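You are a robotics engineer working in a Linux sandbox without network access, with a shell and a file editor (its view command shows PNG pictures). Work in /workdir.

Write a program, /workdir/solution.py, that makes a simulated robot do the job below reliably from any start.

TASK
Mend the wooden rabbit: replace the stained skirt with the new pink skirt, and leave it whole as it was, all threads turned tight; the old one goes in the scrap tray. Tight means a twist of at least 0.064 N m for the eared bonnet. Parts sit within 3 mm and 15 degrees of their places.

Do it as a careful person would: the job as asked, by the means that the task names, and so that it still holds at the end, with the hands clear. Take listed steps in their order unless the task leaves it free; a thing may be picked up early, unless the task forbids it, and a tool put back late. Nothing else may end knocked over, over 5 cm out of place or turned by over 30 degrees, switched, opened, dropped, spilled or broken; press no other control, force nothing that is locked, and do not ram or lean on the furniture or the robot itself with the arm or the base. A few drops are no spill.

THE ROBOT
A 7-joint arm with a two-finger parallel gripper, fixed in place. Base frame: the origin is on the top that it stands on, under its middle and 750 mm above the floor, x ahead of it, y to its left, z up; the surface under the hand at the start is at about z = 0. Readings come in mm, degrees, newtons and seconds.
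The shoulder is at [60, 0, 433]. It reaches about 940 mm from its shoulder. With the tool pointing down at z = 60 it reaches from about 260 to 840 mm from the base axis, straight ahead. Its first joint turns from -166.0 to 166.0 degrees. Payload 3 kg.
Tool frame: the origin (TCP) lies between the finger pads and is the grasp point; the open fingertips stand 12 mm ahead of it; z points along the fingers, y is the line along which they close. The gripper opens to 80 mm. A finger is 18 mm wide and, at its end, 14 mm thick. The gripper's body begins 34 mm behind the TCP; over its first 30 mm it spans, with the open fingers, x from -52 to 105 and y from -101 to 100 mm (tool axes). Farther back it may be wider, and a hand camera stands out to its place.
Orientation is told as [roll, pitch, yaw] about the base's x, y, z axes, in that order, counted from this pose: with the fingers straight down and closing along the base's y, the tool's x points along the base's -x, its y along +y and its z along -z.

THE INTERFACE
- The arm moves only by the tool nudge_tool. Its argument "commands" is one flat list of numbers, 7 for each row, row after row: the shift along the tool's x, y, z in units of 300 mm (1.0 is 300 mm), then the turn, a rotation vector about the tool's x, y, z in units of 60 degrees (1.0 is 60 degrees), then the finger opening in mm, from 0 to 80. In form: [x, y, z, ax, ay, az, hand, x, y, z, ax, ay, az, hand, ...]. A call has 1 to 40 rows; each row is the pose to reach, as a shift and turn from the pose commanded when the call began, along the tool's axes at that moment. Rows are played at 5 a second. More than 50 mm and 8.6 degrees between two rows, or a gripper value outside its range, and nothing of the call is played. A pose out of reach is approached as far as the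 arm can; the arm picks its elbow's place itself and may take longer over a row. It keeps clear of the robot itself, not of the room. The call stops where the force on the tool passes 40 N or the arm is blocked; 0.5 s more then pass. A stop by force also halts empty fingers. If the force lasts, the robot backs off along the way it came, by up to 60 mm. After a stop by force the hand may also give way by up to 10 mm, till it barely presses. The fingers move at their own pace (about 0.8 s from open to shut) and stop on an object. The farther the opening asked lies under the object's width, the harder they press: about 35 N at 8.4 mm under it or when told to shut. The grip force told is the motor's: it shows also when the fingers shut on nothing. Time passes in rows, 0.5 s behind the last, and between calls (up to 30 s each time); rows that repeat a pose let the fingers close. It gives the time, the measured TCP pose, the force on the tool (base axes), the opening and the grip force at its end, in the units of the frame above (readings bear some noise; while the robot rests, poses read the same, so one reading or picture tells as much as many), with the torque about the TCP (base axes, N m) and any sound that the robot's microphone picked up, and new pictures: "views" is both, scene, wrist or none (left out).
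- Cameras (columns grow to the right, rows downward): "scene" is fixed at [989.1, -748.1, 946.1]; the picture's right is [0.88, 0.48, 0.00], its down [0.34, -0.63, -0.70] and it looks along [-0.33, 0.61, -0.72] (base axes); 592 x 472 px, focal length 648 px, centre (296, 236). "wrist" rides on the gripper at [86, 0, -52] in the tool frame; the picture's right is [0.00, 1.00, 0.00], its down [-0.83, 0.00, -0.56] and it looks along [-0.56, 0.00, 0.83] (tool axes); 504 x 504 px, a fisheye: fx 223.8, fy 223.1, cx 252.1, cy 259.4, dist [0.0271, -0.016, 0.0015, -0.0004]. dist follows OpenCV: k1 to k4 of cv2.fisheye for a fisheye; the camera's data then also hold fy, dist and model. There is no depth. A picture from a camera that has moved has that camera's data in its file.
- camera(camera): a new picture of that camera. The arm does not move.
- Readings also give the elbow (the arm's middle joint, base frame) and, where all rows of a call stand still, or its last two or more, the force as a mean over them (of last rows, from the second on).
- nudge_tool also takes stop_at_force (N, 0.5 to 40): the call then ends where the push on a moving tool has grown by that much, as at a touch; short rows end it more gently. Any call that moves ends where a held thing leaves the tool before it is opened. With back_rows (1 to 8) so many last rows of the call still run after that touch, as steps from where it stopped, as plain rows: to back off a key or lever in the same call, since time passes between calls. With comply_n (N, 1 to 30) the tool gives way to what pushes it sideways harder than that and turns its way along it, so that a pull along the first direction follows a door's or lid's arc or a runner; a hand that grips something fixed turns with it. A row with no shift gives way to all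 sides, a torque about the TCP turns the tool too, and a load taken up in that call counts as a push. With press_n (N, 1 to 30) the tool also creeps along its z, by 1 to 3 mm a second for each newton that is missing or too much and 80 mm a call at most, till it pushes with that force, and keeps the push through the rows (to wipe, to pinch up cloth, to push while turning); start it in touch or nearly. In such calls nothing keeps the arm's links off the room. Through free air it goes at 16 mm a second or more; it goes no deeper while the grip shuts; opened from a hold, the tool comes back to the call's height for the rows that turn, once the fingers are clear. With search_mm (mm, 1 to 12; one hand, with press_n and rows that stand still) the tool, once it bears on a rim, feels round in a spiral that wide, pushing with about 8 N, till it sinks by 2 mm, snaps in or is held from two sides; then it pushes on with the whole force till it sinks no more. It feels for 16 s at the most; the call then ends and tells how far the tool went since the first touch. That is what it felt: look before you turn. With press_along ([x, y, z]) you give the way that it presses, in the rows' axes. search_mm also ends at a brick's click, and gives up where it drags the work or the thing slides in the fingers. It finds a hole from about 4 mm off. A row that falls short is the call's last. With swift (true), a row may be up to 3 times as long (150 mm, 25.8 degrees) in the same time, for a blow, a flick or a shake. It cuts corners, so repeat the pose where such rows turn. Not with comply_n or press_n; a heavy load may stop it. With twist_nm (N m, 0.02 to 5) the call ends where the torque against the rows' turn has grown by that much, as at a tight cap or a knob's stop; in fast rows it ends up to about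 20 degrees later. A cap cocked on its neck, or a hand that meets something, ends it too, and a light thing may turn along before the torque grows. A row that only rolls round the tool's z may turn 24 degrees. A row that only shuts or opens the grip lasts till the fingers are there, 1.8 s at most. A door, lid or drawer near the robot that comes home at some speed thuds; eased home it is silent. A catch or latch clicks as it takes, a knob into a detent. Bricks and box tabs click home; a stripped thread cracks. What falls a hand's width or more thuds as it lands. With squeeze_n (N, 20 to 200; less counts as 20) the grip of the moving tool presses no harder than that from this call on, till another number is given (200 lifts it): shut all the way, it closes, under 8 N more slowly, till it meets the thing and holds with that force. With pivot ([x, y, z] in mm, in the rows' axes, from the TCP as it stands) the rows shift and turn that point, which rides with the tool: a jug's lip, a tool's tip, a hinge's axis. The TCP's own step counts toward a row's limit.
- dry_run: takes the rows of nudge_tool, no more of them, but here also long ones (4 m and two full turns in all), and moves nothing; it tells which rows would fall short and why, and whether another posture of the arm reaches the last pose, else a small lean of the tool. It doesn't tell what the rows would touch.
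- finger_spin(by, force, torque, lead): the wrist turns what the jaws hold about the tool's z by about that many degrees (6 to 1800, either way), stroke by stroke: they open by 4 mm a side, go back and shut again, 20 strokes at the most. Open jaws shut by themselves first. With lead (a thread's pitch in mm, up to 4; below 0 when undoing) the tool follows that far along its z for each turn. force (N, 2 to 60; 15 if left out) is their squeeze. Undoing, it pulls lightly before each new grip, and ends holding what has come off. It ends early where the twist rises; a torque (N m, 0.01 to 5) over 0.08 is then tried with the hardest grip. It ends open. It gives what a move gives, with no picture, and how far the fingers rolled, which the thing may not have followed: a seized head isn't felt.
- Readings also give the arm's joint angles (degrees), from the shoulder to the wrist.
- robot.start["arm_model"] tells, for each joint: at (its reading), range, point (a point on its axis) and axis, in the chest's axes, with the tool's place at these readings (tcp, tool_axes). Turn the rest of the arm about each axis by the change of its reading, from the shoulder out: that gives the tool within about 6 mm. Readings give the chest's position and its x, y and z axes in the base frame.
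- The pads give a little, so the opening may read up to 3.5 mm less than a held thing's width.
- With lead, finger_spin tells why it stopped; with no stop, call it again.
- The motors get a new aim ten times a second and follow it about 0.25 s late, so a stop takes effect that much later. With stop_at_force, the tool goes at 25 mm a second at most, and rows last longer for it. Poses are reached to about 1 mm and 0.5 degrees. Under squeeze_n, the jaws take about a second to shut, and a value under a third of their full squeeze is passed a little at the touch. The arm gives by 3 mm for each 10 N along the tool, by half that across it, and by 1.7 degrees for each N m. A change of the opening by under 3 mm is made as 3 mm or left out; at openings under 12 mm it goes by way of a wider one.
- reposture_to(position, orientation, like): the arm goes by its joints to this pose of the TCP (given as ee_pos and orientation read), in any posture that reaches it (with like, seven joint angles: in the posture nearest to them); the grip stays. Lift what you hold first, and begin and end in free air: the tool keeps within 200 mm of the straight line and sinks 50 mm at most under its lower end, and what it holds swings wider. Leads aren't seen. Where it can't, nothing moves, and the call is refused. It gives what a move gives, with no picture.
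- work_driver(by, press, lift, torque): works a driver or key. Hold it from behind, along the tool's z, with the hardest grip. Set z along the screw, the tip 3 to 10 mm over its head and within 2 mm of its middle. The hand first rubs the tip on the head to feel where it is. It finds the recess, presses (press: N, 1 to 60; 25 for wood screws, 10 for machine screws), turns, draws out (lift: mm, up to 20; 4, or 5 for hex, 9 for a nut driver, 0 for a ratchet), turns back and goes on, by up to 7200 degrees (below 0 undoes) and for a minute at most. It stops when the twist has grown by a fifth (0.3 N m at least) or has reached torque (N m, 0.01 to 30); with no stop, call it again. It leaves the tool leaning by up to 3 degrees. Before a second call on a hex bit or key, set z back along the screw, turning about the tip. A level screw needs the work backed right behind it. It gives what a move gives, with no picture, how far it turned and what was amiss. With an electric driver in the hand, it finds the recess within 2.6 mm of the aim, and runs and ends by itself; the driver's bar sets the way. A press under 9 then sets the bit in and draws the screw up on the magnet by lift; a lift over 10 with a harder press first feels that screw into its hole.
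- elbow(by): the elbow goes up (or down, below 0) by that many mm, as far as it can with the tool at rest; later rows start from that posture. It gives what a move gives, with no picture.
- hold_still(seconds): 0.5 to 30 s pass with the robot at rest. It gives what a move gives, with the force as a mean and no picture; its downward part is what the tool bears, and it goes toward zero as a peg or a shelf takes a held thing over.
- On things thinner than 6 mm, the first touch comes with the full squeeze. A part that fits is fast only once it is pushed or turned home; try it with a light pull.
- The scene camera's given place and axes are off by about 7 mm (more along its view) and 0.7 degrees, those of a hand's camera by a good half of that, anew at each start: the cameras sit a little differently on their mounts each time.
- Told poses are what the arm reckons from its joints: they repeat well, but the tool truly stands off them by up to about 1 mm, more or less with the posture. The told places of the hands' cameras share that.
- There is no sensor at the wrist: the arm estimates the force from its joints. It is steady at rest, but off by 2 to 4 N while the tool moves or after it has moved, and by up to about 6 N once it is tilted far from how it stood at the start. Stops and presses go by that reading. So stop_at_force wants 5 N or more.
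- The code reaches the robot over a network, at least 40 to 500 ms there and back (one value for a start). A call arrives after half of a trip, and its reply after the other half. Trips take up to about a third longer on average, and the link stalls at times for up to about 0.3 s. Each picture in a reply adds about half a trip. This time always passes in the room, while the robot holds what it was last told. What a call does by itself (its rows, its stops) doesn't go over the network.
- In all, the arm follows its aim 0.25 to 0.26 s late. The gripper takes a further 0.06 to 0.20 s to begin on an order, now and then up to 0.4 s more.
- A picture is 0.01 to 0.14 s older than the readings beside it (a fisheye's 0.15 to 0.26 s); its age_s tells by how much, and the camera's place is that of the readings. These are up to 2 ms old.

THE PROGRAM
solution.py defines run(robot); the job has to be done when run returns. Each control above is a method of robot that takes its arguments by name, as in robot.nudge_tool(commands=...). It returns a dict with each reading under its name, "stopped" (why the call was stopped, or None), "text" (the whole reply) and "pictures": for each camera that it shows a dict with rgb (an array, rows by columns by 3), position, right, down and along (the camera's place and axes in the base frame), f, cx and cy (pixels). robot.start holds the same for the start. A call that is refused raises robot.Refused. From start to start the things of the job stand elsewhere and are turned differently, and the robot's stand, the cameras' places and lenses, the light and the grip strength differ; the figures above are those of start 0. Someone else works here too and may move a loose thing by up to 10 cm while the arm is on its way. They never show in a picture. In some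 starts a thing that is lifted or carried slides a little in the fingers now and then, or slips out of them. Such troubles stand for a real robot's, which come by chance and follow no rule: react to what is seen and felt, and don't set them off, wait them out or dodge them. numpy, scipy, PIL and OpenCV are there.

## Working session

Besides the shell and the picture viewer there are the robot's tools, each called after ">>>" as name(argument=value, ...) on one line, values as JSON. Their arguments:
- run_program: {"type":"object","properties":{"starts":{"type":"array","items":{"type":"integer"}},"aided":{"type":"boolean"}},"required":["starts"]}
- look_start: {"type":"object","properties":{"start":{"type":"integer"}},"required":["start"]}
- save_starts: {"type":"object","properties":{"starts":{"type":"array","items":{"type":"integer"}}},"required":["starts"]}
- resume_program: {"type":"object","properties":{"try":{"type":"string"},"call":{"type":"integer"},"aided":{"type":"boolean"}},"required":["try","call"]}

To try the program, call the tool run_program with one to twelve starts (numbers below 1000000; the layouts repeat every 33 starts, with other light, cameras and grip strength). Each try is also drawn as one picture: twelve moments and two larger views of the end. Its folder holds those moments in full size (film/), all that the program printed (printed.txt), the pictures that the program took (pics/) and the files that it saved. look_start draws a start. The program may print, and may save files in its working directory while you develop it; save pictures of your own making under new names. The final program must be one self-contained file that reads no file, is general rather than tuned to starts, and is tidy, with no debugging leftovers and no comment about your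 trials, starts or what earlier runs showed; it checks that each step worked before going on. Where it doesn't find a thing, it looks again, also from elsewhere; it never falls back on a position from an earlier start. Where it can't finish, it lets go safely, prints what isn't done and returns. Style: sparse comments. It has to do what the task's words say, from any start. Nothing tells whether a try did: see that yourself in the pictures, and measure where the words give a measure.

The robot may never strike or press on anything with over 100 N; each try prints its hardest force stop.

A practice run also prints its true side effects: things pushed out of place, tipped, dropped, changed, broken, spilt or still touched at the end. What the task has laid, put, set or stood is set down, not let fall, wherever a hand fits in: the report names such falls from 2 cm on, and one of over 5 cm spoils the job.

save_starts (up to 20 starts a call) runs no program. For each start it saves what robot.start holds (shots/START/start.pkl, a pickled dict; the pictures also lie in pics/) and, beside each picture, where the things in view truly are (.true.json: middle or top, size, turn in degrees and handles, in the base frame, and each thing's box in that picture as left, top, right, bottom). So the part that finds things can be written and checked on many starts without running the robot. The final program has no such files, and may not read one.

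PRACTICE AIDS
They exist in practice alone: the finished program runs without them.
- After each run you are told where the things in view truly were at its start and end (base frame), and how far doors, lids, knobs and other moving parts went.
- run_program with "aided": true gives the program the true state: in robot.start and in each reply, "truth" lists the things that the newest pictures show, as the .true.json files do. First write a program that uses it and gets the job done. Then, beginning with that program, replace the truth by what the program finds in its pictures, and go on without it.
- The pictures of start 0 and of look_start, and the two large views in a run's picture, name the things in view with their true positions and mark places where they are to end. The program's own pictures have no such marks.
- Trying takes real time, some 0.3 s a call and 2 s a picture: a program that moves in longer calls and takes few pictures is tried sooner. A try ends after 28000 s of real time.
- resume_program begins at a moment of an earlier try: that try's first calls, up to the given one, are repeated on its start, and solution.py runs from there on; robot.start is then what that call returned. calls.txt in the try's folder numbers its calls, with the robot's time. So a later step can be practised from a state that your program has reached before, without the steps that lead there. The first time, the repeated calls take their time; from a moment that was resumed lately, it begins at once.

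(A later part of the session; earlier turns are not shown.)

```bash
cd /workdir && cat src/70_look.py
```

```text
# ---------------------------------------------------------------- keeping track of things

# Places for the hand camera to look from: how far beside the thing, and how high.
HIGH, LOW, NEAR, BESIDE = ((120, 620), (300, 600)), ((110, 428), (240, 413)), ((130, 225), (170, 205)), ((180, 300),)
GAZES = ((0, 90), (0, 105), (180, 55), (180, 40), (90, 60), (270, 60))
# How freely a fit may shift (mm) and turn (degrees) a thing.
UPRIGHT, NUDGED, TUMBLED = np.array([8, 8, 0, 0, 0, 10]), np.array([8, 8, 0, 0, 0, 3]), np.array([5, 5, 2, 10, 10, 10])
IN_HAND, ON_ROD = np.array([3, 0.5, 3, 0.7, 4, 5]), np.array([0.5, 0.5, 2, 0, 0, 10])


class Scout(Bench):
    def __init__(self, robot):
        self.robot, arm = robot, Arm(robot)
        super().__init__(arm, Room(np.zeros(3), np.array(robot.start["pictures"]["scene"]["position"])))
        self.first = View(robot.start["pictures"]["wrist"], arm.cast), arm.tcp, arm.tool
        self.lost, self.way, self.failed = [], None, []

    def go(self, ways):
        """Takes the hand to the beginning of the best of the ways that it can get to."""
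        def cost(way):
            return way.cost + sum(6 * np.exp(-np.abs(way.q - q).max() / 20) for q in self.failed if q.shape == way.q.shape)

        for self.way in sorted(ways, key=cost)[:15]:
            goal, load = self.way.q[0], 45 * bool(self.held)
            route = load and self.planner.route(goal, self.things, load, True) or self.planner.route(goal, self.things, load)
            try:
                for q in route or ():
                    self.arm.reposture(q)
            except self.robot.Refused:
                continue
            if route:
                return self.way
        raise Trouble("the arm finds no clear way")

    def tour(self, centre, tiers, spread=330):
        """One view from each of the tiers, so that they show as much as can be of the place round the centre."""
        arm, (first, p, R) = self.arm, self.first
        ways = []
        for tier in set(tiers):
            for side, (reach, height), (spin, dip) in product(range(0, 360, 30), tier, GAZES):
                tool, lens = aim(side + spin, dip), at(centre, height) + reach * ray(side)
                ways.append(make_way((lens, tier), 0, [(lens - tool @ CAMERA, tool)]))
        ways = self.planner.rank(ways, self.things, load=45 * bool(self.held), limit=300)
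        probes = (square(420, 60).reshape(-1, 1, 3) + np.outer((40, 150, 260), UP)).reshape(-1, 3) * spread / 330
        need = np.exp(-(np.linalg.norm(probes[:, :2] + 0.3 * spread * unit(centre[:2]), axis=1) / spread) ** 2)
        probes += centre
        sights = [first.sample(first.open, (probes[None] - way.p[0]) @ way.R[0] @ R.T + p)[1][0]
                  * unit(way.choice[0] - probes)[:, 2] ** 2 for way in ways]
        taken, views = [], []

        def cost(way, sight, tier):
            novelty = min((np.linalg.norm(way.choice[0] - old.choice[0]) / min(200, 1.5 * spread)
                           + np.linalg.norm(rotvec(way.R[0] @ old.R[0].T)) / 90 for old in taken), default=0)
            travel = np.abs(way.q[0] - arm.q).max() / 150 + np.linalg.norm(way.q[0] - arm.q) / 400
            strain = 6 * np.exp(-arm.kin.margin(way.q[0]) / 7)
            return 9 * (way.choice[1] != tier) + travel + strain - novelty - 6 * sight @ need / need.sum()

        for tier in tiers:
            for way, sight in zip(ways, sights):
                way.cost = cost(way, sight, tier)
            taken.append(self.go(ways))
            need *= 1 - 0.6 * next(sight for way, sight in zip(ways, sights) if way is taken[-1])
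            views.append(self.look())
        return views

    def scene(self):
        picture = self.robot.camera(camera="scene")["pictures"]["scene"]
        return View(picture, colour_cast(picture))

    def survey(self):
        """Finds the rabbit, the pink skirt and the tray, corrects the hand camera's mount and maps the rest."""
        rabbit = [Thing("stand", np.zeros(3))] + [Thing(name, PARTS[name].seat * UP) for name in ("stained skirt", *ORDER[1:])]
        pink, tray = Thing("pink skirt", np.zeros(3)), Thing("tray", np.zeros(3))
        views, mount = [self.first[0]], self.arm.mount
        for attempt in range(3):
            search([self.scene()], rabbit, np.zeros(3), 950)
            self.room = self.planner.room = Room(rabbit[0].p, self.room.lens)
            views += self.tour(rabbit[0].p, (HIGH,) * 4 + (LOW,) * 3)
            reach = 450 + 200 * attempt
            if search(views, rabbit, rabbit[0].p, reach - 300) > 0.24 and search(views, [pink], rabbit[0].p, reach, rabbit) > 0.24:
                fit(views, [rabbit, [pink]], UPRIGHT, mount=mount, windows=(8, 5, 4, 3))
                if search(views, [tray], rabbit[0].p, reach, [*rabbit, pink]) > 0.4:
                    if fit(views, [rabbit, [pink], [tray]], UPRIGHT, mount=mount, windows=(4, 3, 2)).min() > 0.5:
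                        self.stack, self.loose = rabbit, [pink, tray]
                        self.room.chart(views, [rabbit[0], pink, tray])
                        return
            views, mount[:] = [], 0
        raise Trouble("the rabbit, the pink skirt and the tray were not all found")

    def look(self):
        view = self.arm.look()
        if self.held:
            self.held.R = self.arm.tool @ self.grip.R.T
            self.held.p = self.arm.tcp - self.held.R @ self.grip.p
        return view

    def hiders(self, group):
        names = [thing.name for thing in group]
        return [thing for thing in [*self.things, self.held] if thing and thing.name not in names]

    def match(self, views, group, play, windows=(8, 5, 3, 2), frame=np.eye(3)):
        """Fits copies of the group to the views. Gives them with a score from 0 to 2, by outline and by colour."""
        trial, others = [thing.copy() for thing in group], self.hiders(group)
        outline = fit(views, [trial], play, others, windows=windows, frame=frame)[0]
        colour = resemblance(views, trial, others)[0]
        return (outline + colour) * (outline > 0.5 and colour > 0.15), trial

    def match_facing(self, views, group, play, windows=(10, 6, 3, 2)):
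        """The same, but an upright group in plain sight may have turned by more than a fit can follow."""
        score, trial = self.match(views, group, play, windows)
        if self.held or group[0].name in ROUND or group[0].tilt > 1:
            return score, trial
        spun = ([thing.copy().shift(0, turn(spin * UP), thing.p) for thing in trial] for spin in range(-48, 49, 8))
        rival = self.match(views, max(spun, key=lambda things: resemblance(views, things, self.hiders(group))[0]), play, (5, 3, 2))
        return rival if rival[0] > score + 0.03 else (score, trial)

    @staticmethod
    def adopt(group, trial):
        for thing, new in zip(group, trial):
            thing.p, thing.R = new.p, new.R

    def locate(self, group, view=None, slack=10):
        """Measures the group's place unless it is hidden; it counts as lost if it isn't about where it was."""
        view = view or self.look()
        sketch = Sketch(view, group, self.hiders(group), size=50)
        if (sketch.mine & sketch.open).sum() < 0.25 * Sketch(view, group, size=50).mine.sum():
            return
        score, trial = self.match_facing([view], group, NUDGED)
        if not score or np.linalg.norm(trial[0].p - group[0].p) > slack:
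            self.lost.append(group[0])
            raise Trouble(f"the {group[0].name} is not where it was")
        self.adopt(group, trial)

    def find_fixture(self, thing):
        """Looks for the rabbit or the tray round where it was."""
        group = self.stack if thing is self.stand else [thing]
        views = self.tour(thing.p, (LOW,) * 3, 220)
        trial = [member.copy() for member in group]
        search(views, trial, thing.p, 200, self.hiders(group))
        score, trial = self.match(views, trial, UPRIGHT)
        if not score:
            raise Trouble(f"the {thing.name} is not in sight")
        self.adopt(group, trial)

    def seated(self, views, part):
        """The score and pose of the part on its seat, facing the way that is most like the views."""
        seat = at(self.stand.p, PARTS[part.name].seat)
        axes = [part.R] if part.name in ROUND and part.tilt < 1 else attitudes(part, [0], 30)
        trials = likest(views, part, [seat], axes, self.hiders([part]), 0, 1)
        rivals = [trial for trial in trials if abs(wrap(trial.facing - trials[0].facing)) > 90]
        score, (pose,) = max((self.match(views, [trial], ON_ROD, (5, 3, 2)) for trial in trials[:2] + rivals[:1]), key=lambda m: m[0])
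        return score, pose

    def dropped(self, views, part, centre, reach):
        """The score and rough pose of the part on the table, however it lies."""
        places = [self.floor(p) for p in sightings(views, part, centre, reach, 10) if self.room.inland[self.room.cells(p)] > -20]
        axes = [*attitudes(part, [0], 120), *attitudes(part, [95], 90)]
        trials = likest(views, part, places[:5], axes, self.hiders([part]), 16, 4)
        return max(((resemblance(views, [trial], self.hiders([part]))[0], trial) for trial in trials[:1]), default=(0, part))

    def lying(self, views, part):
        """The score and pose of a part whose place on the table is roughly known."""
        place, others, matches = self.floor(part.middle), self.hiders([part]), []
        tilts = (90, 110) if part.name in ROUND or part.name == "bonnet" else (35, 65, 90, 115, 145)
        for group, count in (([0], 3), ([180] * (part.name not in ("bonnet", "collar")), 2), (tilts, 6)):
            trials = likest(views, part, [place], attitudes(part, group, 30), others, 9, 3)
            matches += [self.match(views, [trial], TUMBLED) for trial in trials[:count]]
        score, (pose,) = max(matches, key=lambda m: m[0])
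        if pose.tilt < 10 or pose.tilt > 170 and part.name == "collar":
            score, (pose,) = self.match(views, [Thing(part.name, self.floor(pose.middle), pose.facing)], UPRIGHT, (4, 3, 2))
        return score, pose

    def find_part(self, part):
        """Looks for a part that has dropped or been moved. Tells whether it is on the rod."""
        if part in self.loose:
            self.loose.remove(part)
        centre, views = at(part.middle, 0), []
        next_up = len(self.stack) <= len(ORDER) and PARTS[part.name].seat == PARTS[ORDER[len(self.stack) - 1]].seat
        for tiers, reach in (((LOW,) * 3, 220), ((HIGH,) * 3 + (LOW,) * 2, 480)):
            views += self.tour(centre, tiers, min(reach, 330))
            score, stack = self.match(views, self.stack, NUDGED)
            self.adopt(self.stack, stack if score else self.stack)
            on_rod, seated = self.seated(views, part) if next_up else (0, part)
            like, rough = self.dropped(views, part, centre, reach)
            if on_rod and resemblance(views, [seated], self.stack)[0] > 0.8 * like:
                self.adopt([part], [seated])
                self.stack.append(part)
                return True
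            if like > 0.2:
                self.loose.append(rough)
                try:
                    score, pose = self.lying(self.tour(at(rough.middle, 0), (NEAR,) * 3, 60), rough)
                finally:
                    self.loose.remove(rough)
                if score:
                    self.adopt([part], [pose])
                    self.loose.append(part)
                    return False
        raise Trouble(f"the {part.name} is not in sight")

    def check_grip(self, view):
        """Measures how the held part sits in the fingers, where it may slide and swivel. Tells whether it was seen."""
        tcp, tool = self.arm.tcp, self.arm.tool

        def trial(slide, swivel):
            part = self.held.copy().shift(-slide * UP, turn(swivel * tool[:, 1]), tcp)
            score, pose = self.match([view], [part], IN_HAND, (12, 8, 4, 3), np.stack([ahead(tool), tool[:, 1], UP], 1))
            return score - 0.1 * bool(slide or swivel), pose

        score, pose = trial(0, 0)
        if score < 1.3:
            score, pose = max((trial(*slip) for slip in product((0, 8, 17, 27, 38), range(-40, 41, 10))), key=lambda m: m[0])
        if score > 0:
            self.adopt([self.held], pose)
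            self.grip = Grip.of(self.held, tcp, tool)
        return score > 0
```

```bash
cd /workdir && cat src/12_shapes.py src/15_view.py src/17_fit.py
```

```text
# ---------------------------------------------------------------- the things of the job

TABLE, GREEN, GREY, WHITE, PINK, BLUE, YELLOW, STAINED, BEIGE, SLATE, PURPLE, DARK, STEEL = range(13)
# Logarithms of red to green, of blue to green, and of the brightness to the table's.
TONES = {TABLE: (0.26, -0.37, 0), GREEN: (-0.39, -0.44, -0.45), GREY: (0.05, -0.04, 0), WHITE: (0.02, -0.05, 0.4),
         PINK: (0.39, 0.1, 0), BLUE: (-0.42, 0.3, -0.1), YELLOW: (0.1, -0.44, 0), STAINED: (0.19, -0.06, -0.2),
         BEIGE: (0.07, -0.16, 0), SLATE: (-0.04, 0.02, -0.35)}


def drum(colour, low, high, foot, top=None):
    flare = 0 if top is None else top - foot
    return colour, low * UP, np.diag([1.0, 1, high - low]), (foot ** 2, 2 * foot * flare, flare ** 2), (0, 1)


def blob(colour, centre, radii, spin=(0, 0, 0), span=(-1, 1)):
    return colour, np.array(centre, float), turn(spin) * radii, (1, 0, -1), span


def pair(colour, centre, radii, spin=(0, 0, 0)):
    return [blob(colour, np.multiply(centre, (1, s, 1)), radii, np.multiply(spin, (s, 1, s))) for s in (1, -1)]


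def slat(centre, radii, spin):
    return SLATE, np.array(centre, float), turn(spin) * radii, (1, 0, 0), (-1, 1)


def bore(height):
    return drum(DARK, -0.05, height + 0.05, 3.4)


def skirt(cloth, band):
    return [drum(cloth, 0, 14, 28), drum(cloth, 14, 38.3, 28, 20.1), drum(band, 38.3, 50, 17.4), bore(50)]


# Solids in each thing's own axes: x to its front, z up from the middle of its foot.
SHAPES = {
    "stand": [drum(GREEN, 0, 9.2, 52), drum(GREY, 9, 22, 18.6), *pair(GREY, (25.5, 11.8, 16.8), (18.2, 8.4, 5)),
              drum(STEEL, 22, 169.3, 3), drum(STEEL, 169.3, 171, 3, 2.2)],
    "stained skirt": skirt(STAINED, BEIGE),
    "pink skirt": skirt(PINK, WHITE),
    "bodice": [drum(BLUE, 0, 26.8, 16, 17.8), drum(BLUE, 26.8, 38, 17.8, 12.6), bore(38),
               *pair(BLUE, (0, 19.6, 28.2), (6.6, 5.9, 7)),
               *pair(GREY, (6, 21.2, 20.2), (4.8, 4.3, 13.5), (0, -31, 0)),
               *pair(GREY, (16.8, 14.9, 11.6), (10.4, 5.3, 3.5), (0, 0, -36))],
    "collar": [drum(WHITE, 0, 10, 21.2), bore(10)],
    "head": [blob(GREY, (0, 0, 20.7), (22.7, 22.7, 22.7), span=(-0.912, 0.85)), bore(40),
             blob(WHITE, (17.9, 0, 15.6), (12.5, 11.8, 9.2)), blob(PINK, (29.3, 0, 15), (2.3, 3, 2.5)),
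             *pair(DARK, (18.4, 9.4, 27.7), (2.6, 2.6, 2.6))],
    "bonnet": [drum(YELLOW, 0, 3.1, 27), drum(PURPLE, 3.1, 7.9, 15.6), drum(YELLOW, 7.9, 17.4, 14.8),
               drum(YELLOW, 17.4, 21.5, 14.8, 11.9), *pair(GREY, (0, 9.4, 42), (3.6, 6.9, 24.7), (-9, 0, 0)),
               *pair(PINK, (2.1, 9.7, 43.7), (2, 4.3, 18), (-9, 0, 0))],
    "tray": [slat((0, 0, 2), (2, 50, 59), (0, 90, 0)),
             *(slat((0, y, 11), (12, 2.5, 59), (0, 90, 0)) for y in (-48.5, 48.5)),
             *(slat((x, 0, 11), (2.5, 12, 49), (90, 0, 0)) for x in (-58.5, 58.5))],
}
SIZES = {"stand": (52, 171), "stained skirt": (28, 50), "pink skirt": (28, 50), "bodice": (29, 38),
         "collar": (22, 10), "head": (31, 40), "bonnet": (27, 66), "tray": (78, 22)}
ROUND = ("stained skirt", "pink skirt", "collar")


def surface(shape):
    rings = [(ray(np.arange(0, 360, 20)) * np.sqrt(max(a + b * z + c * z * z, 0)) + z * UP) @ axes.T + centre
             for _, centre, axes, (a, b, c), span in shape for z in np.linspace(*span, 7)]
    return np.vstack(rings)


SURFACES = {name: surface(shape) for name, shape in SHAPES.items()}


class Thing:
    def __init__(self, name, p, facing=0):
        self.name, self.shape = name, SHAPES[name]
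        self.radius, self.height = SIZES[name]
        self.colour = self.shape[0][0]
        self.reach = np.hypot(self.radius, self.height / 2) + 1
        self.p, self.R = np.array(p, float), turn(facing * UP)

    @property
    def middle(self):
        return self.p + self.R[:, 2] * self.height / 2

    @property
    def facing(self):
        return bearing(self.R[:, 0])

    @property
    def tilt(self):
        return float(np.degrees(np.arccos(np.clip(self.R[2, 2], -1, 1))))

    def cage(self):
        ring = ray(np.arange(0, 360, 30)) * self.radius
        return np.vstack([ring, ring + self.height * UP]) @ self.R.T + self.p

    def footprint(self, points):
        """How far beside the thing the points lie."""
        x, y, _ = np.moveaxis((points - self.middle) @ turn(self.facing * UP), -1, 0)
        return np.maximum(np.abs(x) - 60, np.abs(y) - 50) if self.name == "tray" else np.hypot(x, y) - self.radius

    def distance(self, points):
        x, y, z = np.moveaxis((points - self.p) @ self.R, -1, 0)
        if self.name == "tray":
            return np.hypot(np.abs(np.maximum(np.abs(x) - 58.5, np.abs(y) - 48.5)), np.maximum(z - 20.5, 0)) - 1.5
        bulk = [(52, 10), (42, 22), (3, 171)] if self.name == "stand" else [(self.radius, self.height)]
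        return np.min([np.hypot(np.maximum(np.hypot(x, y) - radius, 0), np.maximum(np.maximum(z - height, -z), 0))
                       for radius, height in bulk], 0)

    def shift(self, by, spin=np.eye(3), pivot=0):
        self.p, self.R = spin @ (self.p - pivot) + pivot + by, spin @ self.R
        return self

    def copy(self):
        return copy.copy(self)

    def resting(self, place, R):
        """A copy with the axes R, its middle over the place and its lowest point at the place's height."""
        thing = self.copy()
        thing.p, thing.R = place - at(R[:, 2] * self.height / 2, (SURFACES[self.name] @ R[2]).min()), R
        return thing


# ---------------------------------------------------------------- pictures

def colour_cast(picture):
    """The tint of the bright, nearly grey pixels."""
    pixels = cv2.resize(picture["rgb"], None, fx=0.25, fy=0.25, interpolation=cv2.INTER_AREA).reshape(-1, 3)
    pixels = pixels[(pixels.max(1) < 245) & (pixels.min(1) > 20)].astype(float)
    tints, tint = np.log(pixels / pixels[:, 1:2]), np.zeros(3)
    for width in (0.2, 0.15, 0.1, 0.07, 0.05):
        weights = np.exp(-((tints - tint) ** 2).sum(1) / width ** 2 / 2) * pixels[:, 1] ** 3
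        tint = weights @ tints / weights.sum()
    return np.exp(tint)


class View:
    """A picture with its camera. A mount corrects the camera's place and turn, in its own axes."""

    def __init__(self, picture, cast, mount=np.zeros(6), opening=80):
        self.picture, self.opening, self.dist = picture, opening, picture.get("dist")
        self.centre = np.array([picture["cx"], picture["cy"]])
        self.focal = np.array([picture["f"], picture.get("fy", picture["f"])])
        self.rgb = (picture["rgb"] / cast).astype(np.float32)
        red, green, blue = np.moveaxis(cv2.GaussianBlur(self.rgb, (0, 0), 0.7) + 8, -1, 0)
        self.tone = np.log(np.dstack([red / green, blue / green, (red + green + blue) / 3]))
        wood = np.linalg.norm(self.tone[..., :2] - TONES[TABLE][:2], axis=-1) < 0.08
        light = np.median(self.tone[wood, 2]) if wood.sum() > 2000 else np.log(115)
        self.tone[..., 2] -= light
        self.contrast = self.rgb @ np.float32([[0.8, 0.5, 0.25], [-0.8, 0.5, 0.25], [0, -1, 0.25]]) * float(115 / np.exp(light))
        self.likenesses = {}
        self.remount(mount)

    def remount(self, mount):
        axes = Rotation.from_matrix([self.picture[key] for key in ("right", "down", "along")]).as_matrix()
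        self.origin, self.axes = self.picture["position"] + mount[:3] @ axes, turn(mount[3:]) @ axes
        self.open = np.ones(self.rgb.shape[:2], np.float32)
        if self.dist is not None:
            pixels = np.dstack(np.indices(self.open.shape)[::-1])
            x, y, z = np.moveaxis(self.rays(pixels) @ axes.T @ CAMERA_AXES, -1, 0)
            lens = CAMERA + mount[:3] @ CAMERA_AXES
            depth = (8 - lens[0]) / np.minimum(x, -1e-3)
            ahead, aside = lens[2] + z * depth, np.abs(lens[1] + y * depth) - self.opening / 2
            finger = (ahead < 16) & (aside > -7) & (aside < 20 - np.minimum(ahead, 0))
            self.open *= ~finger & (ahead > -27) & (np.linalg.norm(pixels - self.centre, axis=-1) < 243)

    def stretch(self, angle):
        return np.polyval([*self.dist[::-1], 1], angle ** 2)

    def project(self, points, mount=None):
        d = (points - self.origin) @ self.axes.T
        if mount is not None:
            d = (d - mount[:3]) @ turn(mount[3:]).T
        if self.dist is None:
            return d[..., :2] / np.maximum(d[..., 2:], 1e-3) * self.focal + self.centre
        side = np.hypot(d[..., :1], d[..., 1:2]) + 1e-9
        angle = np.minimum(np.arctan2(side, d[..., 2:]), 1.5)
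        return d[..., :2] * (angle * self.stretch(angle) / side) * self.focal + self.centre

    def rays(self, pixels):
        xy = (pixels - self.centre) / self.focal
        if self.dist is None:
            return unit(np.concatenate([xy, np.ones_like(xy[..., :1])], -1)) @ self.axes
        bent = angle = np.linalg.norm(xy, axis=-1, keepdims=True)
        for _ in range(3):
            angle = bent / self.stretch(angle)
        return np.concatenate([unit(xy) * np.sin(angle), np.cos(angle)], -1) @ self.axes

    def likeness(self, colour):
        if colour not in self.likenesses:
            spread = 0.045 + 0.13 * np.abs(TONES[colour][:2]), 0.8 if colour in (TABLE, SLATE) else 0.35
            off = (self.tone - np.float32(TONES[colour])) / np.hstack(spread).astype(np.float32)
            self.likenesses[colour] = np.exp(-(off ** 2).sum(-1) / 2)
        return self.likenesses[colour]

    def sample(self, image, points):
        """The image's values at the points, and whether the points are in sight."""
        pixels = self.project(points)
        seen = lookup(self.open, pixels)
        return lookup(image, pixels), seen > 0.99


def lookup(image, pixels, method=cv2.INTER_LINEAR):
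    return cv2.remap(image, pixels.astype(np.float32), None, method)


# ---------------------------------------------------------------- matching shapes to pictures

MOUNT_PLAY = np.array([4, 4, 4, 0.5, 0.5, 0.5])


def hit(solid, origin, rays):
    """How far each ray goes to a solid x² + y² <= a + bz + cz², low <= z <= high."""
    _, centre, axes, (a, b, c), (low, high) = solid
    inverse = np.linalg.inv(axes)
    (ox, oy, oz), (dx, dy, dz) = inverse @ (origin - centre), inverse @ rays.T
    A, B = dx * dx + dy * dy - c * dz * dz, ox * dx + oy * dy - (c * oz + b / 2) * dz
    C = ox * ox + oy * oy - a - b * oz - c * oz * oz
    with np.errstate(invalid="ignore", divide="ignore"):
        side, cap = (-B - np.sqrt(B * B - A * C)) / A, (np.where(dz < 0, high, low) - oz) / dz
        z = oz + side * dz
        depth = np.where((A * cap + 2 * B) * cap + C <= 0, cap, np.where((z >= low) & (z <= high), side, np.inf))
    return np.where(depth > 0, depth, np.inf)


class Sketch:
    """How the things should look in a view; `others` only hide them."""

    def __init__(self, view, things, others=(), size=170):
        corners = view.project(np.vstack([thing.cage() for thing in things]))
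        low, high = np.maximum(corners.min(0) - 5, 0), np.minimum(corners.max(0) + 5, view.rgb.shape[1::-1])
        high = np.maximum(high, low + 5)
        self.step = np.sqrt(np.prod(high - low)) / size
        self.pixels = np.stack(np.meshgrid(*(np.arange(a, b, self.step) for a, b in zip(low, high))), -1)
        self.view, self.rays, self.middle = view, view.rays(self.pixels), things[0].middle
        self.depth = np.full(self.rays.shape[:2], np.inf)
        self.colour, self.owner, self.solid = np.full((3, *self.depth.shape), -1)
        for i, thing in enumerate([*things, *others]):
            sight = thing.middle - view.origin
            near = self.rays @ sight > np.sqrt(max(sight @ sight - thing.reach ** 2, 0))
            if near.any():
                origin, rays = (view.origin - thing.p) @ thing.R, self.rays[near] @ thing.R
                depths = np.array([hit(solid, origin, rays) for solid in thing.shape])
                front = depths.min(0) < self.depth[near]
                near[near] = front
                self.depth[near], self.owner[near] = depths.min(0)[front], i
                self.solid[near] = depths.argmin(0)[front]
                self.colour[near] = np.array([solid[0] for solid in thing.shape])[depths.argmin(0)[front]]
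        self.open = lookup(view.open, self.pixels) > 0.99
        self.mine = (self.owner >= 0) & (self.owner < len(things))

    def patches(self):
        """Sample points for each colour of the things, and for the table round them."""
        reach = np.linalg.norm(self.middle - self.view.origin) / self.view.focal[0] * self.step
        rim = (self.owner < 0) & (ndimage.distance_transform_edt(~self.mine) * reach < 9)
        depth = np.where(rim, self.view.origin[2] / np.maximum(-self.rays[..., 2], 0.1), self.depth)
        for colour in TONES:
            patch = rim if colour == TABLE else self.mine & (self.colour == colour)
            if patch.sum() > 4:
                points = self.view.origin + self.rays[patch] * depth[patch][:, None]
                yield colour, np.sqrt(len(points)), points[::len(points) // 70 + 1]

    def outline(self):
        """Points where a colour ends: their places, outward normals in the picture, and owners."""
        found, cross = [], cv2.getStructuringElement(cv2.MORPH_CROSS, (3, 3))
        for colour in np.unique(self.colour[self.mine]):
            patch = (self.colour == colour) & self.mine
            beside = cv2.erode(np.where(self.colour == colour, 1e6, np.minimum(self.depth, 1e5)), cross)
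            edge = patch & (beside < 1e6) & (beside > self.depth - 1.5) & self.open
            slope = np.gradient(cv2.GaussianBlur(patch.astype(np.float32), (0, 0), 1.5))
            normal = -unit(np.stack(slope[::-1], -1)[edge])
            pixels = self.pixels[edge] + normal * np.abs(normal).max(1, keepdims=True) * self.step / 2
            places = self.view.origin + self.view.rays(pixels) * self.depth[edge][:, None]
            found.append((places, normal, self.owner[edge]))
        return [np.concatenate(column) for column in zip(*found)] or [np.zeros((0, 3)), np.zeros((0, 2)), np.zeros(0, int)]


def nearest_edges(view, pixels, normals, window):
    """For each pixel, how far along its normal the picture has an edge, and how clear that is."""
    steps = np.arange(-window - 1, window + 1.01, 0.5)
    lines = pixels[:, None] + steps[:, None] * normals[:, None]
    profile = sum(lookup(view.contrast, lines + s * normals[:, None, ::-1] * (1, -1), cv2.INTER_CUBIC) for s in (-1, 0, 1)) / 3
    slope = np.linalg.norm(profile[:, 2:] - profile[:, :-2], axis=-1)
    before, middle, after = slope[:, :-2], slope[:, 1:-1], slope[:, 2:]
    peaks = middle * (middle >= before) * (middle > after)
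    best = np.arange(len(pixels)), (peaks * np.exp(-(steps[2:-2] / window) ** 2)).argmax(1)
    fine = (after[best] - before[best]) / np.maximum(4 * (2 * middle[best] - before[best] - after[best]), 1e-6)
    return steps[2:-2][best[1]] + np.clip(fine, -0.25, 0.25), np.clip(peaks[best] / 12 - 0.2, 0, 1)


def fit(views, groups, play, others=(), mount=None, windows=(5, 3, 2), frame=np.eye(3)):
    """Moves each group of things, as one body, until its outline lies on the edges in the views.

    `play` is how freely a group may shift and turn along the frame's axes. A given camera mount is corrected too.
    Tells for each group which share of its outline was found."""
    things = [thing for group in groups for thing in group]
    member = np.repeat(np.arange(len(groups)), [len(group) for group in groups])
    spread = np.r_[np.tile(play, len(groups)), MOUNT_PLAY * (mount is not None)].reshape(-1, 6)
    free, total = spread > 0, np.zeros_like(spread)
    for window in windows:
        pivots = np.array([group[0].middle for group in groups])
        marks = []
        for view in views:
            for i, group in enumerate(groups):
                places, normals, _ = Sketch(view, group, [*others, *(t for t, k in zip(things, member) if k != i)]).outline()
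                if len(places):
                    pixels = view.project(places)
                    offsets, weights = nearest_edges(view, pixels, normals, window)
                    marks.append((view, i, places - pivots[i], normals, (pixels * normals).sum(1) + offsets, weights))
        if not marks:
            return np.zeros(len(groups))

        def misses(x):
            change = np.zeros_like(spread)
            change[free] = x * spread[free]
            change[:-1] = (change[:-1].reshape(-1, 3) @ frame.T).reshape(-1, 6)
            return change, [
                (view.project(arms @ turn(change[i, 3:]).T + pivots[i] + change[i, :3], change[-1]) * normals).sum(1) - goal
                for view, i, arms, normals, goal, _ in marks]

        weights = np.concatenate([mark[-1] for mark in marks])
        x = np.zeros(free.sum())
        errors = np.concatenate(misses(x)[1])
        J = np.stack([np.concatenate(misses(0.01 * e)[1]) - errors for e in np.eye(len(x))], 1) / 0.01
        for scale in np.array([1, 0.5, 0.25, 0.2, 0.2]) * window:
            Jw = J.T * weights / (1 + ((errors + J @ x) / scale) ** 2) ** 2 / 4
            x = -np.linalg.solve(Jw @ J + np.eye(len(x)), Jw @ errors + total[free])
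        total[free] += x
        change, errors = misses(x)
        for thing, i in zip(things, member):
            thing.shift(change[i, :3], turn(change[i, 3:]), pivots[i])
        if mount is not None:
            mount += change[-1]
            for view in views:
                view.remount(mount)
    hits = [[(np.abs(e) < 1) & (mark[-1] > 0.2) for e, mark in zip(errors, marks) if mark[1] == i] for i in range(len(groups))]
    return np.array([np.concatenate(h).mean() if h else 0 for h in hits])


def resemblance(views, group, others=(), shifts=np.zeros((1, 3)), rim=True):
    """How well the colours in the views agree with the group, for each shift of it; 0 to 1."""
    score, seen, full = np.zeros(len(shifts)), np.zeros(len(shifts)), 1e-6
    for view in views:
        patches = [patch for patch in Sketch(view, group, others, size=55).patches() if rim or patch[0] != TABLE]
        for colour, weight, points in patches:
            values, visible = view.sample(view.likeness(colour), points + shifts[:, None])
            weight = weight / sum(patch[1] for patch in patches)
            score += weight * (values * visible).mean(1)
            seen += weight * visible.mean(1)
            full += weight
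    return score / np.maximum(seen, 0.5 * min(full, 1) + 1e-6)


def square(half, step):
    side = np.arange(-half, half + step / 2, step)
    return np.stack(np.meshgrid(side, side, [0.0], indexing="ij"), -1)[:, :, 0]


def sightings(views, thing, centre, reach, count):
    """The places where the table shows most of the thing's main colour."""
    grid = square(reach, 5) + at(centre, min(thing.height / 3, 15) if thing.name != "stand" else 5)
    values, seen = np.moveaxis([view.sample(view.likeness(thing.colour), grid) for view in views], 1, 0)
    share = (values * seen).sum(0) / np.maximum(seen.sum(0), 0.6 * len(views))
    share = ndimage.gaussian_filter(share, thing.radius / 12) - 0.5 * ndimage.gaussian_filter(share, thing.radius / 4)
    peaks = (share == ndimage.maximum_filter(share, 9)) & (share > 0.02)
    return [at(p, thing.p[2]) for p in grid[peaks][np.argsort(-share[peaks])[:count]]]


def search(views, group, centre, reach, others=(), count=6):
    """Moves an upright group to where it is most like the views; tells how like."""
    lead = group[0]

    def trial(p, spin, half, step):
        moved = [thing.copy().shift(at(p - lead.p, 0), turn(spin * UP), lead.p) for thing in group]
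        shifts = square(half, step).reshape(-1, 3)
        scores = resemblance(views, moved, others, shifts)
        return scores.max(), tuple(moved[0].p + shifts[scores.argmax()]), spin

    spins = range(0, 180, 15) if lead.name == "tray" else [0] if lead.name in ROUND else range(0, 360, 20)
    rough = range(0, 180, 45) if lead.name == "tray" else [0]
    trials = [trial(p, spin, 24, 4) for p in sightings(views, lead, centre, reach, count) for spin in rough]
    if not trials:
        return 0
    score, p, spin = max(trial(np.array(max(trials)[1]), spin, 12, 2) for spin in spins)
    by, pivot = at(p - lead.p, 0), lead.p
    for thing in group:
        thing.shift(by, turn(spin * UP), pivot)
    return score


def attitudes(part, tilts, step):
    """Axes for a part that leans by one of the tilts, in every direction and with every side down."""
    for tilt in tilts:
        level = tilt in (0, 180)
        headings = [0] if level and part.name in ROUND else range(0, 360, step // (1 + level))
        rolls = [0] if level or part.name in ROUND else range(0, 360, step)
        for heading, roll in product(headings, rolls):
            yield Rotation.from_euler("ZYZ", (heading, tilt, roll), degrees=True).as_matrix()


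def likest(views, part, places, axes, others, half, step):
    """The part resting near each of the places with each of the axes; the one most like the views first."""
    shifts, trials = square(half, step).reshape(-1, 3), []
    for place, R in product(places, axes):
        trial = part.resting(place, R)
        scores = resemblance(views, [trial], others, shifts)
        trials.append((scores.max(), trial.shift(shifts[scores.argmax()])))
    return [trial for _, trial in sorted(trials, key=lambda pair: -pair[0])]
```

```bash
cd /workdir && cat src/50_ways.py src/60_bench.py dev/tail.py; cat dev/ev.sh dev/lg.sh dev/around.sh dev/tr.py
```

```text
# ---------------------------------------------------------------- grips and ways

ROD, ABOVE, HOVER, TRAY_FLOOR = 171, 217, 150, 4
ORDER = ("pink skirt", "bodice", "collar", "head", "bonnet")
ANY_SIDE = range(0, 360, 15)


@dataclass
class Handling:
    """How a part is handled on the rod: `dips` gives the TCP's height over its foot for each dip of the fingers."""
    seat: float
    width: float
    opening: float
    sides: list
    dips: dict
    skew_cost: float
    waist: float
    safe_tilt: float


def about(*angles):
    return [side + angle for side in (0, 180) for angle in angles]


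PARTS = {
    "stained skirt": Handling(22, 54.7, 76, ANY_SIDE, {20: 21}, 0, waist=21, safe_tilt=38),
    "pink skirt": Handling(22, 54.7, 76, ANY_SIDE, {33: 21}, 0, waist=21, safe_tilt=38),
    "bodice": Handling(72, 49.5, 72, about(-20, -10, 0, 10, 20), {40: 28}, 2, waist=27, safe_tilt=24),
    "collar": Handling(110, 43, 66, ANY_SIDE, {45: 15.5}, 0, waist=5, safe_tilt=40),
    "head": Handling(120, 44, 70, about(-30, -15, 0, 15, 30), dict.fromkeys((45, 60, 75, 90), 21.5), 0.7, waist=21, safe_tilt=14),
    "bonnet": Handling(161, 6, 50, about(90), {90: 39}, 0, waist=15, safe_tilt=42)}


@dataclass(eq=False)
class Grip:
    """The tool's place and axes in a part's own axes."""
    p: np.ndarray
    R: np.ndarray
    cost: float = 0

    @staticmethod
    def of(part, p, R):
        return Grip((p - part.p) @ part.R, part.R.T @ R)

    def on(self, part):
        return part.p + part.R @ self.p, part.R @ self.R


GRIPS = {name: [Grip(height * UP, aim(side, dip), part.skew_cost * (wrap(side, 180) / 20) ** 2)
                for side in part.sides for dip, height in part.dips.items()] for name, part in PARTS.items()}


def ahead(R):
    return np.cross(UP, R[:, 1])


def lowest(dip):
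    """The TCP's height at which the hand meets the table."""
    return np.interp(dip, (20, 30, 34, 38, 60, 90, 116, 120), (34.4, 23.9, 19.3, 15.5, 15.1, 13, 16, 22))


def landing(part, grip, dips=range(21, 121, 2)):
    """The held part's most nearly upright pose on the table, with its cost, among the hand's dips."""
    options = []
    for dip in dips:
        pose = part.resting(np.zeros(3), aim(0, dip) @ grip.R.T)
        drop = max(lowest(dip) - grip.on(pose)[0][2], 0)
        lean = pose.tilt / PARTS[part.name].safe_tilt
        options.append((drop + min(3 * lean ** 2, 7 + lean / 2), pose.shift(drop * UP)))
    return min(options, key=lambda option: option[0])


def free_grips(part, cramped):
    """Grips on a part that lies or stands anyhow, to set it down again as nearly upright as can be.

    In a cramped place it is taken with the fingertips, with the hand rolled, or a skirt by its band."""
    handling, lying = PARTS[part.name], 25 < part.tilt < 155
    headings = bearing(part.R[:, 2]) + np.array(about(-12, 0, 12)) if lying else part.facing + np.array(handling.sides)
    waists = [handling.dips[90] if part.name == "bonnet" and not lying else handling.waist] + [44] * (cramped and "skirt" in part.name)
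    extras = [(6, 0), (6, -12), (6, 12)] if cramped else [(0, 0)]
    points, grips = SURFACES[part.name] @ part.R.T + part.p, []
    for heading, dip, waist, (back, roll) in product(headings, (33, 45, 55, 65, 78, 90, 100, 110, 117), waists, extras):
        R, p = aim(heading, dip) @ turn(roll * UP), part.p + part.R[:, 2] * waist
        back = max(back, (lowest(dip) + abs(roll) / 1.5 + points[:, 2].min() + 1 - p[2]) / -R[2, 2])
        if back < 16 and ((points - p) @ R[:, 2]).min() + back > -32:
            grips.append(Grip.of(part, p - back * R[:, 2], R))
            grips[-1].cost = landing(part, grips[-1], range(21, 121, 4))[0] + (back / 8) ** 2 + 5 * abs(R[:, 1] @ part.R[:, 2])
    return grips


def make_way(choice, cost, poses):
    return Way(choice, cost, *(np.array(column) for column in zip(*poses)))


def table_way(grip, part, cost=0, slide=0):
    """Straight down to a part's place; with `slide`, down behind it and then level."""
    p, R = grip.on(part)
    back = p - slide * ahead(R)
    poses = [(at(back, HOVER), R), (back + (4 if slide else 55) * UP, R), (p, R)]
    return make_way((grip, part, slide), cost + bool(slide), poses)


def rod_way(name, grip, stand, facing, window=0, cost=0):
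    """From a lookout behind the rod, over it, and down to the part's seat.

    For the bonnet the hand goes on to roll a quarter turn to either side of the angle `window`."""
    seat = PARTS[name].seat
    p, R = grip.on(Thing(name, at(stand.p, seat), facing))
    top = at(p, max(ABOVE, p[2] - seat + ROD + 7))
    poses = [(top - (70 if R[2, 2] > -0.9 else 60) * ahead(R), R), (top, R)]
    if name == "bonnet":
        poses += [(p, turn(angle * UP) @ R) for angle in (0, window, window - 90, window, window + 90)]
    elif name == "pink skirt":
        # Steeply held, the camera would meet the rod: the hand swivels flat about the pads on the way down.
        flat = turn(R[:, 1] * (np.degrees(np.arcsin(-R[2, 2])) - 20))
        pads = at(p, seat + 12.5)
        low = pads + flat @ (p - pads)
        poses += [(at(p, 135), R), (at(low, 95), flat @ R), (low, flat @ R)]
    else:
        poses += [((top + p) / 2, R), (p, R)]
    return make_way((grip, facing, window), cost + grip.cost, poses)


# ---------------------------------------------------------------- where things are, and where they can go

def cheapest(ways):
    return sorted(ways, key=lambda way: way.cost)


class Bench:
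    """The rabbit as it stands (`stack`), the things on the table (`loose`) and the part in the hand."""

    def __init__(self, arm, room):
        self.arm, self.room, self.planner = arm, room, Planner(arm, room)
        self.stack, self.loose, self.held, self.grip = [], [], None, None

    @property
    def stand(self):
        return self.stack[0]

    @property
    def things(self):
        return self.stack + self.loose

    def named(self, name):
        return next(thing for thing in [*self.things, self.held] if thing and thing.name == name)

    def besides(self, part):
        return [thing for thing in self.things if thing.name != part.name]

    def floor(self, p):
        """The point under p on the table, in the tray or on the stand's base."""
        return at(p, TRAY_FLOOR * (self.named("tray").footprint(p) < 0) + 9 * (self.stand.footprint(p) < 0))

    def rod_ways(self, part, grips=None, spins=(0,)):
        """Ways to the part's seat. A round part may be spun from the way it should face."""
        facing = part.facing if part in self.stack else self.stand.facing
        windows = (-60, 0, 60) if part.name == "bonnet" else (0,)
        ways = [rod_way(part.name, grip, self.stand, facing + spin, window, 6 * (spin and part.name == "collar"))
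                for grip in grips or GRIPS[part.name] for spin in spins for window in windows]
        others = [thing for thing in self.loose if thing.name != part.name]
        return self.planner.rank(ways, others, PARTS[part.name].opening, self.stack)

    def table_ways(self, part, costs, others, opening=None):
        """Ways to a part on the table, for the grips that have a cost."""
        ways = [table_way(grip, part, cost, slide) for grip, cost in costs.items() for slide in (0, 45)]
        return self.planner.rank(ways, others, opening or PARTS[part.name].opening, limit=50 + len(ways) // 30)

    def free_ways(self, part, others):
        ways = []
        for cramped in (False, True):
            if not ways or ways[0].cost > 10:
                ways = cheapest(ways + self.table_ways(part, {grip: grip.cost for grip in free_grips(part, cramped)}, others, 76))
        return ways

    def onward_ways(self, part):
        """For each grip, its ways to the rod."""
        onward = {}
        for way in self.rod_ways(part):
            onward.setdefault(way.choice[0], []).append(way)
        return onward

    def fit_ways(self, part, others, onward):
        """Ways to an upright part with a grip that also takes it onto the rod."""
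        if part.tilt > 1 or not onward:
            return []
        if part.name == "pink skirt":
            return self.table_ways(part, dict.fromkeys(GRIPS[part.name], 0), others)
        costs = {grip: ways[0].cost for grip, ways in onward.items()}
        ways = self.table_ways(part, {**dict.fromkeys(GRIPS[part.name] * (part.name == "collar"), 12), **costs}, others)
        for way in ways:
            way.cost += min((np.abs(rod.q[0] - way.q[0])[:6].max() for rod in onward.get(way.choice[0], ())), default=0) / 120
        return cheapest(ways)

    def tray_ways(self, part, grip):
        """Ways to set the part into the tray; the hand may have to be steeper than it holds the part."""
        tray, ways = self.named("tray"), []
        for dip in (45, 55, 70, 90):
            cost, pose = landing(part, grip, [dip])
            for heading in ANY_SIDE if pose.tilt < PARTS[part.name].safe_tilt else ():
                ways.append(table_way(grip, pose.copy().shift(at(tray.p, TRAY_FLOOR), turn(heading * UP)), cost / 2))
        return self.planner.rank(ways, self.besides(part), 64)

    def parking_ways(self, part, grip, reserved=(), booked=()):
        """Ways to bare places where the part is out of the reserved ways and clear of the booked places."""
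        others, pose = self.besides(part), landing(part, grip)[1]
        space = self.room.inland[::3, ::3] - part.radius
        places = self.room.grid[::3, ::3][space > 12]
        beside = np.min([thing.footprint(places) for thing in [*others, *booked]], 0) - part.radius
        spheres = np.vstack([self.planner.sweep(way) for way in reserved] + [[(0, 0, 999, 0)]])
        level = np.maximum(np.linalg.norm(places[:, None, :2] - spheres[:, :2], axis=-1) - part.radius, 0)
        gap = (np.hypot(level, np.maximum(spheres[:, 2] - part.height, 0)) - spheres[:, 3]).min(1)
        costs = (tightness(gap) + tightness(beside) / 2 + 3 * np.exp(-space[space > 12] / 35)
                 + np.linalg.norm(places - self.stand.p, axis=1) / 200)
        picks = np.argsort(costs + 1e6 * ((gap < 4) | (beside < 8)))[:min(200, ((gap >= 4) & (beside >= 8)).sum())]
        ways = [table_way(grip, pose.copy().shift(places[i], turn(heading * UP)), costs[i])
                for i in picks for heading in range(i % 2 * 15, 360, 30)]
        return self.planner.rank(ways, others, PARTS[part.name].opening, load=part.radius, limit=80)

    def regrip_ways(self, part, grip):
        """Ways to set the part down where it can be taken with a better grip."""
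        others, onward, ways, tried = self.besides(part), self.onward_ways(part), [], []
        for way in self.parking_ways(part, grip):
            pose = way.choice[1]
            if len(tried) > 30 or len(ways) > 8:
                break
            if any(np.linalg.norm(pose.p - old.p) < 40 and abs(wrap(pose.facing - old.facing)) < 40 for old in tried):
                continue
            tried.append(pose)
            if pose.tilt > PARTS[part.name].safe_tilt:
                then = self.free_ways(part.resting(at(pose.middle, 0), aim(bearing(pose.R[:, 2]), 0)), others)
            elif part.name == "stained skirt":
                then = self.free_ways(stood_up(pose), others)
            else:
                then = self.fit_ways(stood_up(pose), others, onward)
            ways += [replace(way, cost=way.cost + after.cost) for after in then[:1]]
        return cheapest(ways)

    def reserve(self, current):
        """The ways that later steps need, and places booked for the parts that come off after the current one."""
        pink, stained = self.named("pink skirt"), self.named("stained skirt")
        rods = {part: self.rod_ways(part)[:1] for part in dict.fromkeys([*self.stack[1:], current, pink])}
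        ways, booked = [way for best in rods.values() for way in best], []
        if stained in self.stack:
            bare = [self.stand, *(thing for thing in self.loose if thing is not pink)]
            ways += self.tray_ways(stained, GRIPS[stained.name][0])[:1]
            ways += (self.fit_ways(pink, bare, rods[pink]) or self.free_ways(pink, bare))[:1]
            for part in self.stack[2:]:
                for rod in rods[part]:
                    for way in self.parking_ways(part, rod.choice[0], ways, booked)[:1]:
                        ways.append(way)
                        booked.append(way.choice[1])
        return ways, booked


def stood_up(pose, level=0):
    """The part as it stands once it has rocked onto its foot."""
    axis = pose.R[:, 2]
    upright = Thing(pose.name, at(pose.p, level))
    upright.R = turn(unit(np.cross(axis, UP)) * pose.tilt) @ pose.R
    return upright


# ======== DEV ========
import pickle as _pk, sys as _sys, time as _time, traceback as _tb
np.set_printoptions(precision=1,suppress=True,linewidth=200)
_N={'rabbit stand':'stand','pink skirt':'pink skirt','stained skirt':'stained skirt','blue bodice':'bodice','ruff collar':'collar','wooden rabbit head':'head','eared bonnet':'bonnet'}
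_LOG=open('log.txt','w'); _SHOTS=[]; _S={'truth':{}, 'job':None,'t':0}
def _log(*a): print('%5.0f'%_S['t'],*a,file=_LOG,flush=True)
def _note(reply):
    _S['t']=reply.get('time',_S['t'])
    if reply.get('pictures'):
        _S['truth']={}
        for t in reply.get('truth') or []:
            n=_N.get(t['name'])
            if n:
                f=t['yaw']-90; off={'bodice':4.0,'head':3.7}.get(n,0)
                _S['truth'][n]=(at(np.array(t['centre'])-off*ray(f)*(t['tilt']<15),t['foot_top_z'][0]),f,t['tilt'],np.array(t['centre']))
def _err(th):
    t=_S['truth'].get(th.name)
    if not t: return '%s at %s f%.0f'%(th.name,th.p,th.facing)
    return '%s at %s err %s f %.0f df %.0f tilt %.0f/%.0f'%(th.name,np.round(th.p).astype(int),at(th.middle,th.p[2])-t[0] if t[2]<15 else th.middle-t[3],t[1],wrap(th.facing-t[1]),th.tilt,t[2])
class _Robot:
    def __init__(s,r): s.r=r; s.start=r.start; s.Refused=r.Refused; s.n=0
    def __getattr__(s,k):
        def f(**kw):
            try: r=getattr(s.r,k)(**kw)
            except s.r.Refused as e: s.n+=1; _log('    #%d REFUSED'%s.n,k,str(e)[:200],np.round(_S['job'].arm.q),np.round(kw.get('like',0))); raise
            s.n+=1; _note(r)
            extra=[l for l in r['text'].split('\n') if any(w in l for w in ('sound','out of reach','heard'))]
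            if k in('nudge_tool','reposture_to'):
                _log('    #%d'%s.n,k[:5],len(kw.get('commands',[]))//7,'f%d'%kw['stop_at_force'] if 'stop_at_force' in kw else '',r['ee_pos'],'F',r['force'],'Tz',r['ft_torque'][2],'w',r['width'],np.round(r['joint angles']).astype(int),(r['stopped'] or '').replace('the force on the tool changed','FSTOP|').split('|')[0][:70],*extra)
            if k=='camera':
                j=_S['job']; _SHOTS.append(dict(n=s.n,p=j.arm.tcp,R=j.arm.tool,q=j.arm.q,width=j.arm.width,pictures=r['pictures'],truth=r.get('truth'),mount=j.arm.mount.copy(),cast=j.arm.cast,stack=[t.copy() for t in j.stack],loose=[t.copy() for t in j.loose],held=j.held and j.held.copy(),grip=j.grip))
                _log('    #%d picture %d'%(s.n,len(_SHOTS)-1))
            return r
        return f
_match=Scout.match
def _match2(self,views,group,play,*a,**k):
    sc,tr=_match(self,views,group,play,*a,**k)
    if not _S.get('quiet'): _log('  match%d %.2f mv %s'%(len(views),sc,tr[0].p-group[0].p),_err(tr[0]))
    _S['best']=max(_S.get('best',0),sc)
    return sc,tr
def _quiet(name,tell):
    f=getattr(Scout,name)
    def g(self,*a,**k):
        old=_S.get('quiet'); _S['quiet']=True; _S['best']=0; c=_time.process_time()
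        try: r=f(self,*a,**k)
        finally: _S['quiet']=old
        _log('  %s %.2f %.0fs'%(name,_S['best'],_time.process_time()-c),_err(tell(self,r,a))); return r
    setattr(Scout,name,g)
_quiet('check_grip',lambda s,r,a:s.held); _quiet('lying',lambda s,r,a:r[1]); _quiet('seated',lambda s,r,a:r[1]); _quiet('locate',lambda s,r,a:a[0][0])
Scout.match=_match2
_search=search
def search(views,group,*a,**k):
    r=_search(views,group,*a,**k); _log('  search %.2f'%r,_err(group[0])); return r
def _wrap(cls,name):
    f=getattr(cls,name)
    def g(self,*a,**k):
        _log(name.upper(),*[x.name for x in a if isinstance(x,Thing)],'held' if self.held else '',self.held.name if self.held else '','cpu %.0f'%_time.process_time())
        try: return f(self,*a,**k)
        except Trouble as e: _log('TROUBLE in',name,repr(e)); raise
    setattr(cls,name,g)
for _n in ('survey','take_off','park','scrap','fetch','put_on','recover','thread','find','tighten','inspect','give_up'):
    if hasattr(Job,_n): _wrap(Job,_n)
_go=Scout.go
def _go2(self,ways):
    if not ways: _log('  no ways')
    w=_go(self,ways); _log('  went way %d of %d cost %.1f heading %.0f dip %.0f dq %s'%([x is w for x in ways].index(True),len(ways),w.cost,bearing(ahead(w.R[0])),np.degrees(np.arctan2(-w.R[0][2,2],w.R[0][2,0])),np.round(self.arm.q-w.q[0]).astype(int))); return w
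Scout.go=_go2
_init=Job.__init__
def _init2(self,robot): _S['job']=self; _init(self,robot)
Job.__init__=_init2
_run=run
def run(robot):
    _note(robot.start)
    try: _run(_Robot(robot))
    finally:
        j=_S['job']; _pk.dump(dict(shots=[{k:([(t.name,t.p,t.R) for t in v] if k in('stack','loose') else (v and (v.name,v.p,v.R)) if k=='held' else (v and (v.p,v.R)) if k=='grip' else v) for k,v in s.items()} for s in _SHOTS],room=(j.room.grid,j.room.heights,j.room.inland>0),start=robot.start),open('shots.pkl','wb'))
        _log('END cpu %.0f'%_time.process_time())
TRIES=8
#!/bin/bash
# ev.sh run...: the events of runs
for r in "$@"; do echo "== $r"; grep -v "^ *[0-9]* *#[0-9]* \(nudge\|repos\|picture\)" /workdir/runs/$r/log.txt | grep "TROUBLE\|REFUSED\|FIND\|GIVE\|END\|INSPECT\|DROP" | sed 's/  */ /g' | cut -c1-150 | head -${N:-16}; done
#!/bin/bash
# lg.sh run t0 t1 [all]: the log between two times
awk -v a=$2 -v b=$3 '$1>=a && $1<=b' /workdir/runs/$1/log.txt | if [ -z "$4" ]; then grep -v "^ *[0-9]* *#[0-9]* \(nudge\|repos\|picture\)"; else cat; fi | sed 's/  */ /g; s/\[ /[/g; s/ \]/]/g' | cut -c1-150 | head -${N:-50}
#!/bin/bash
# around.sh run pattern before after [count]
grep -m${5:-1} -B${3:-10} -A${4:-10} "$2" /workdir/runs/$1/log.txt | sed 's/the force on the tool changed.*/FSTOP/; s/; the commanded.*//; s/{.stop_at_force.: \([0-9]*\)}/f\1/' | cut -c1-190
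from dv import *
def shots(r): return pickle.load(open(f'/workdir/runs/{r}/shots.pkl','rb'))
if __name__=='__main__':
  for r in sys.argv[1:]:
    S=shots(r); last={}; print('==',r)
    for i,s in enumerate(S['shots']):
        for t in s['truth'] or []:
            if t['name'] in('rabbit stand','eared bonnet'):
                k=(round(t['yaw']-90),tuple(t['centre'][:2]),t['foot_top_z'][0])
                if last.get(t['name'])!=k: print(i,s['n'],t['name'][:8],k)
                last[t['name']]=k
```

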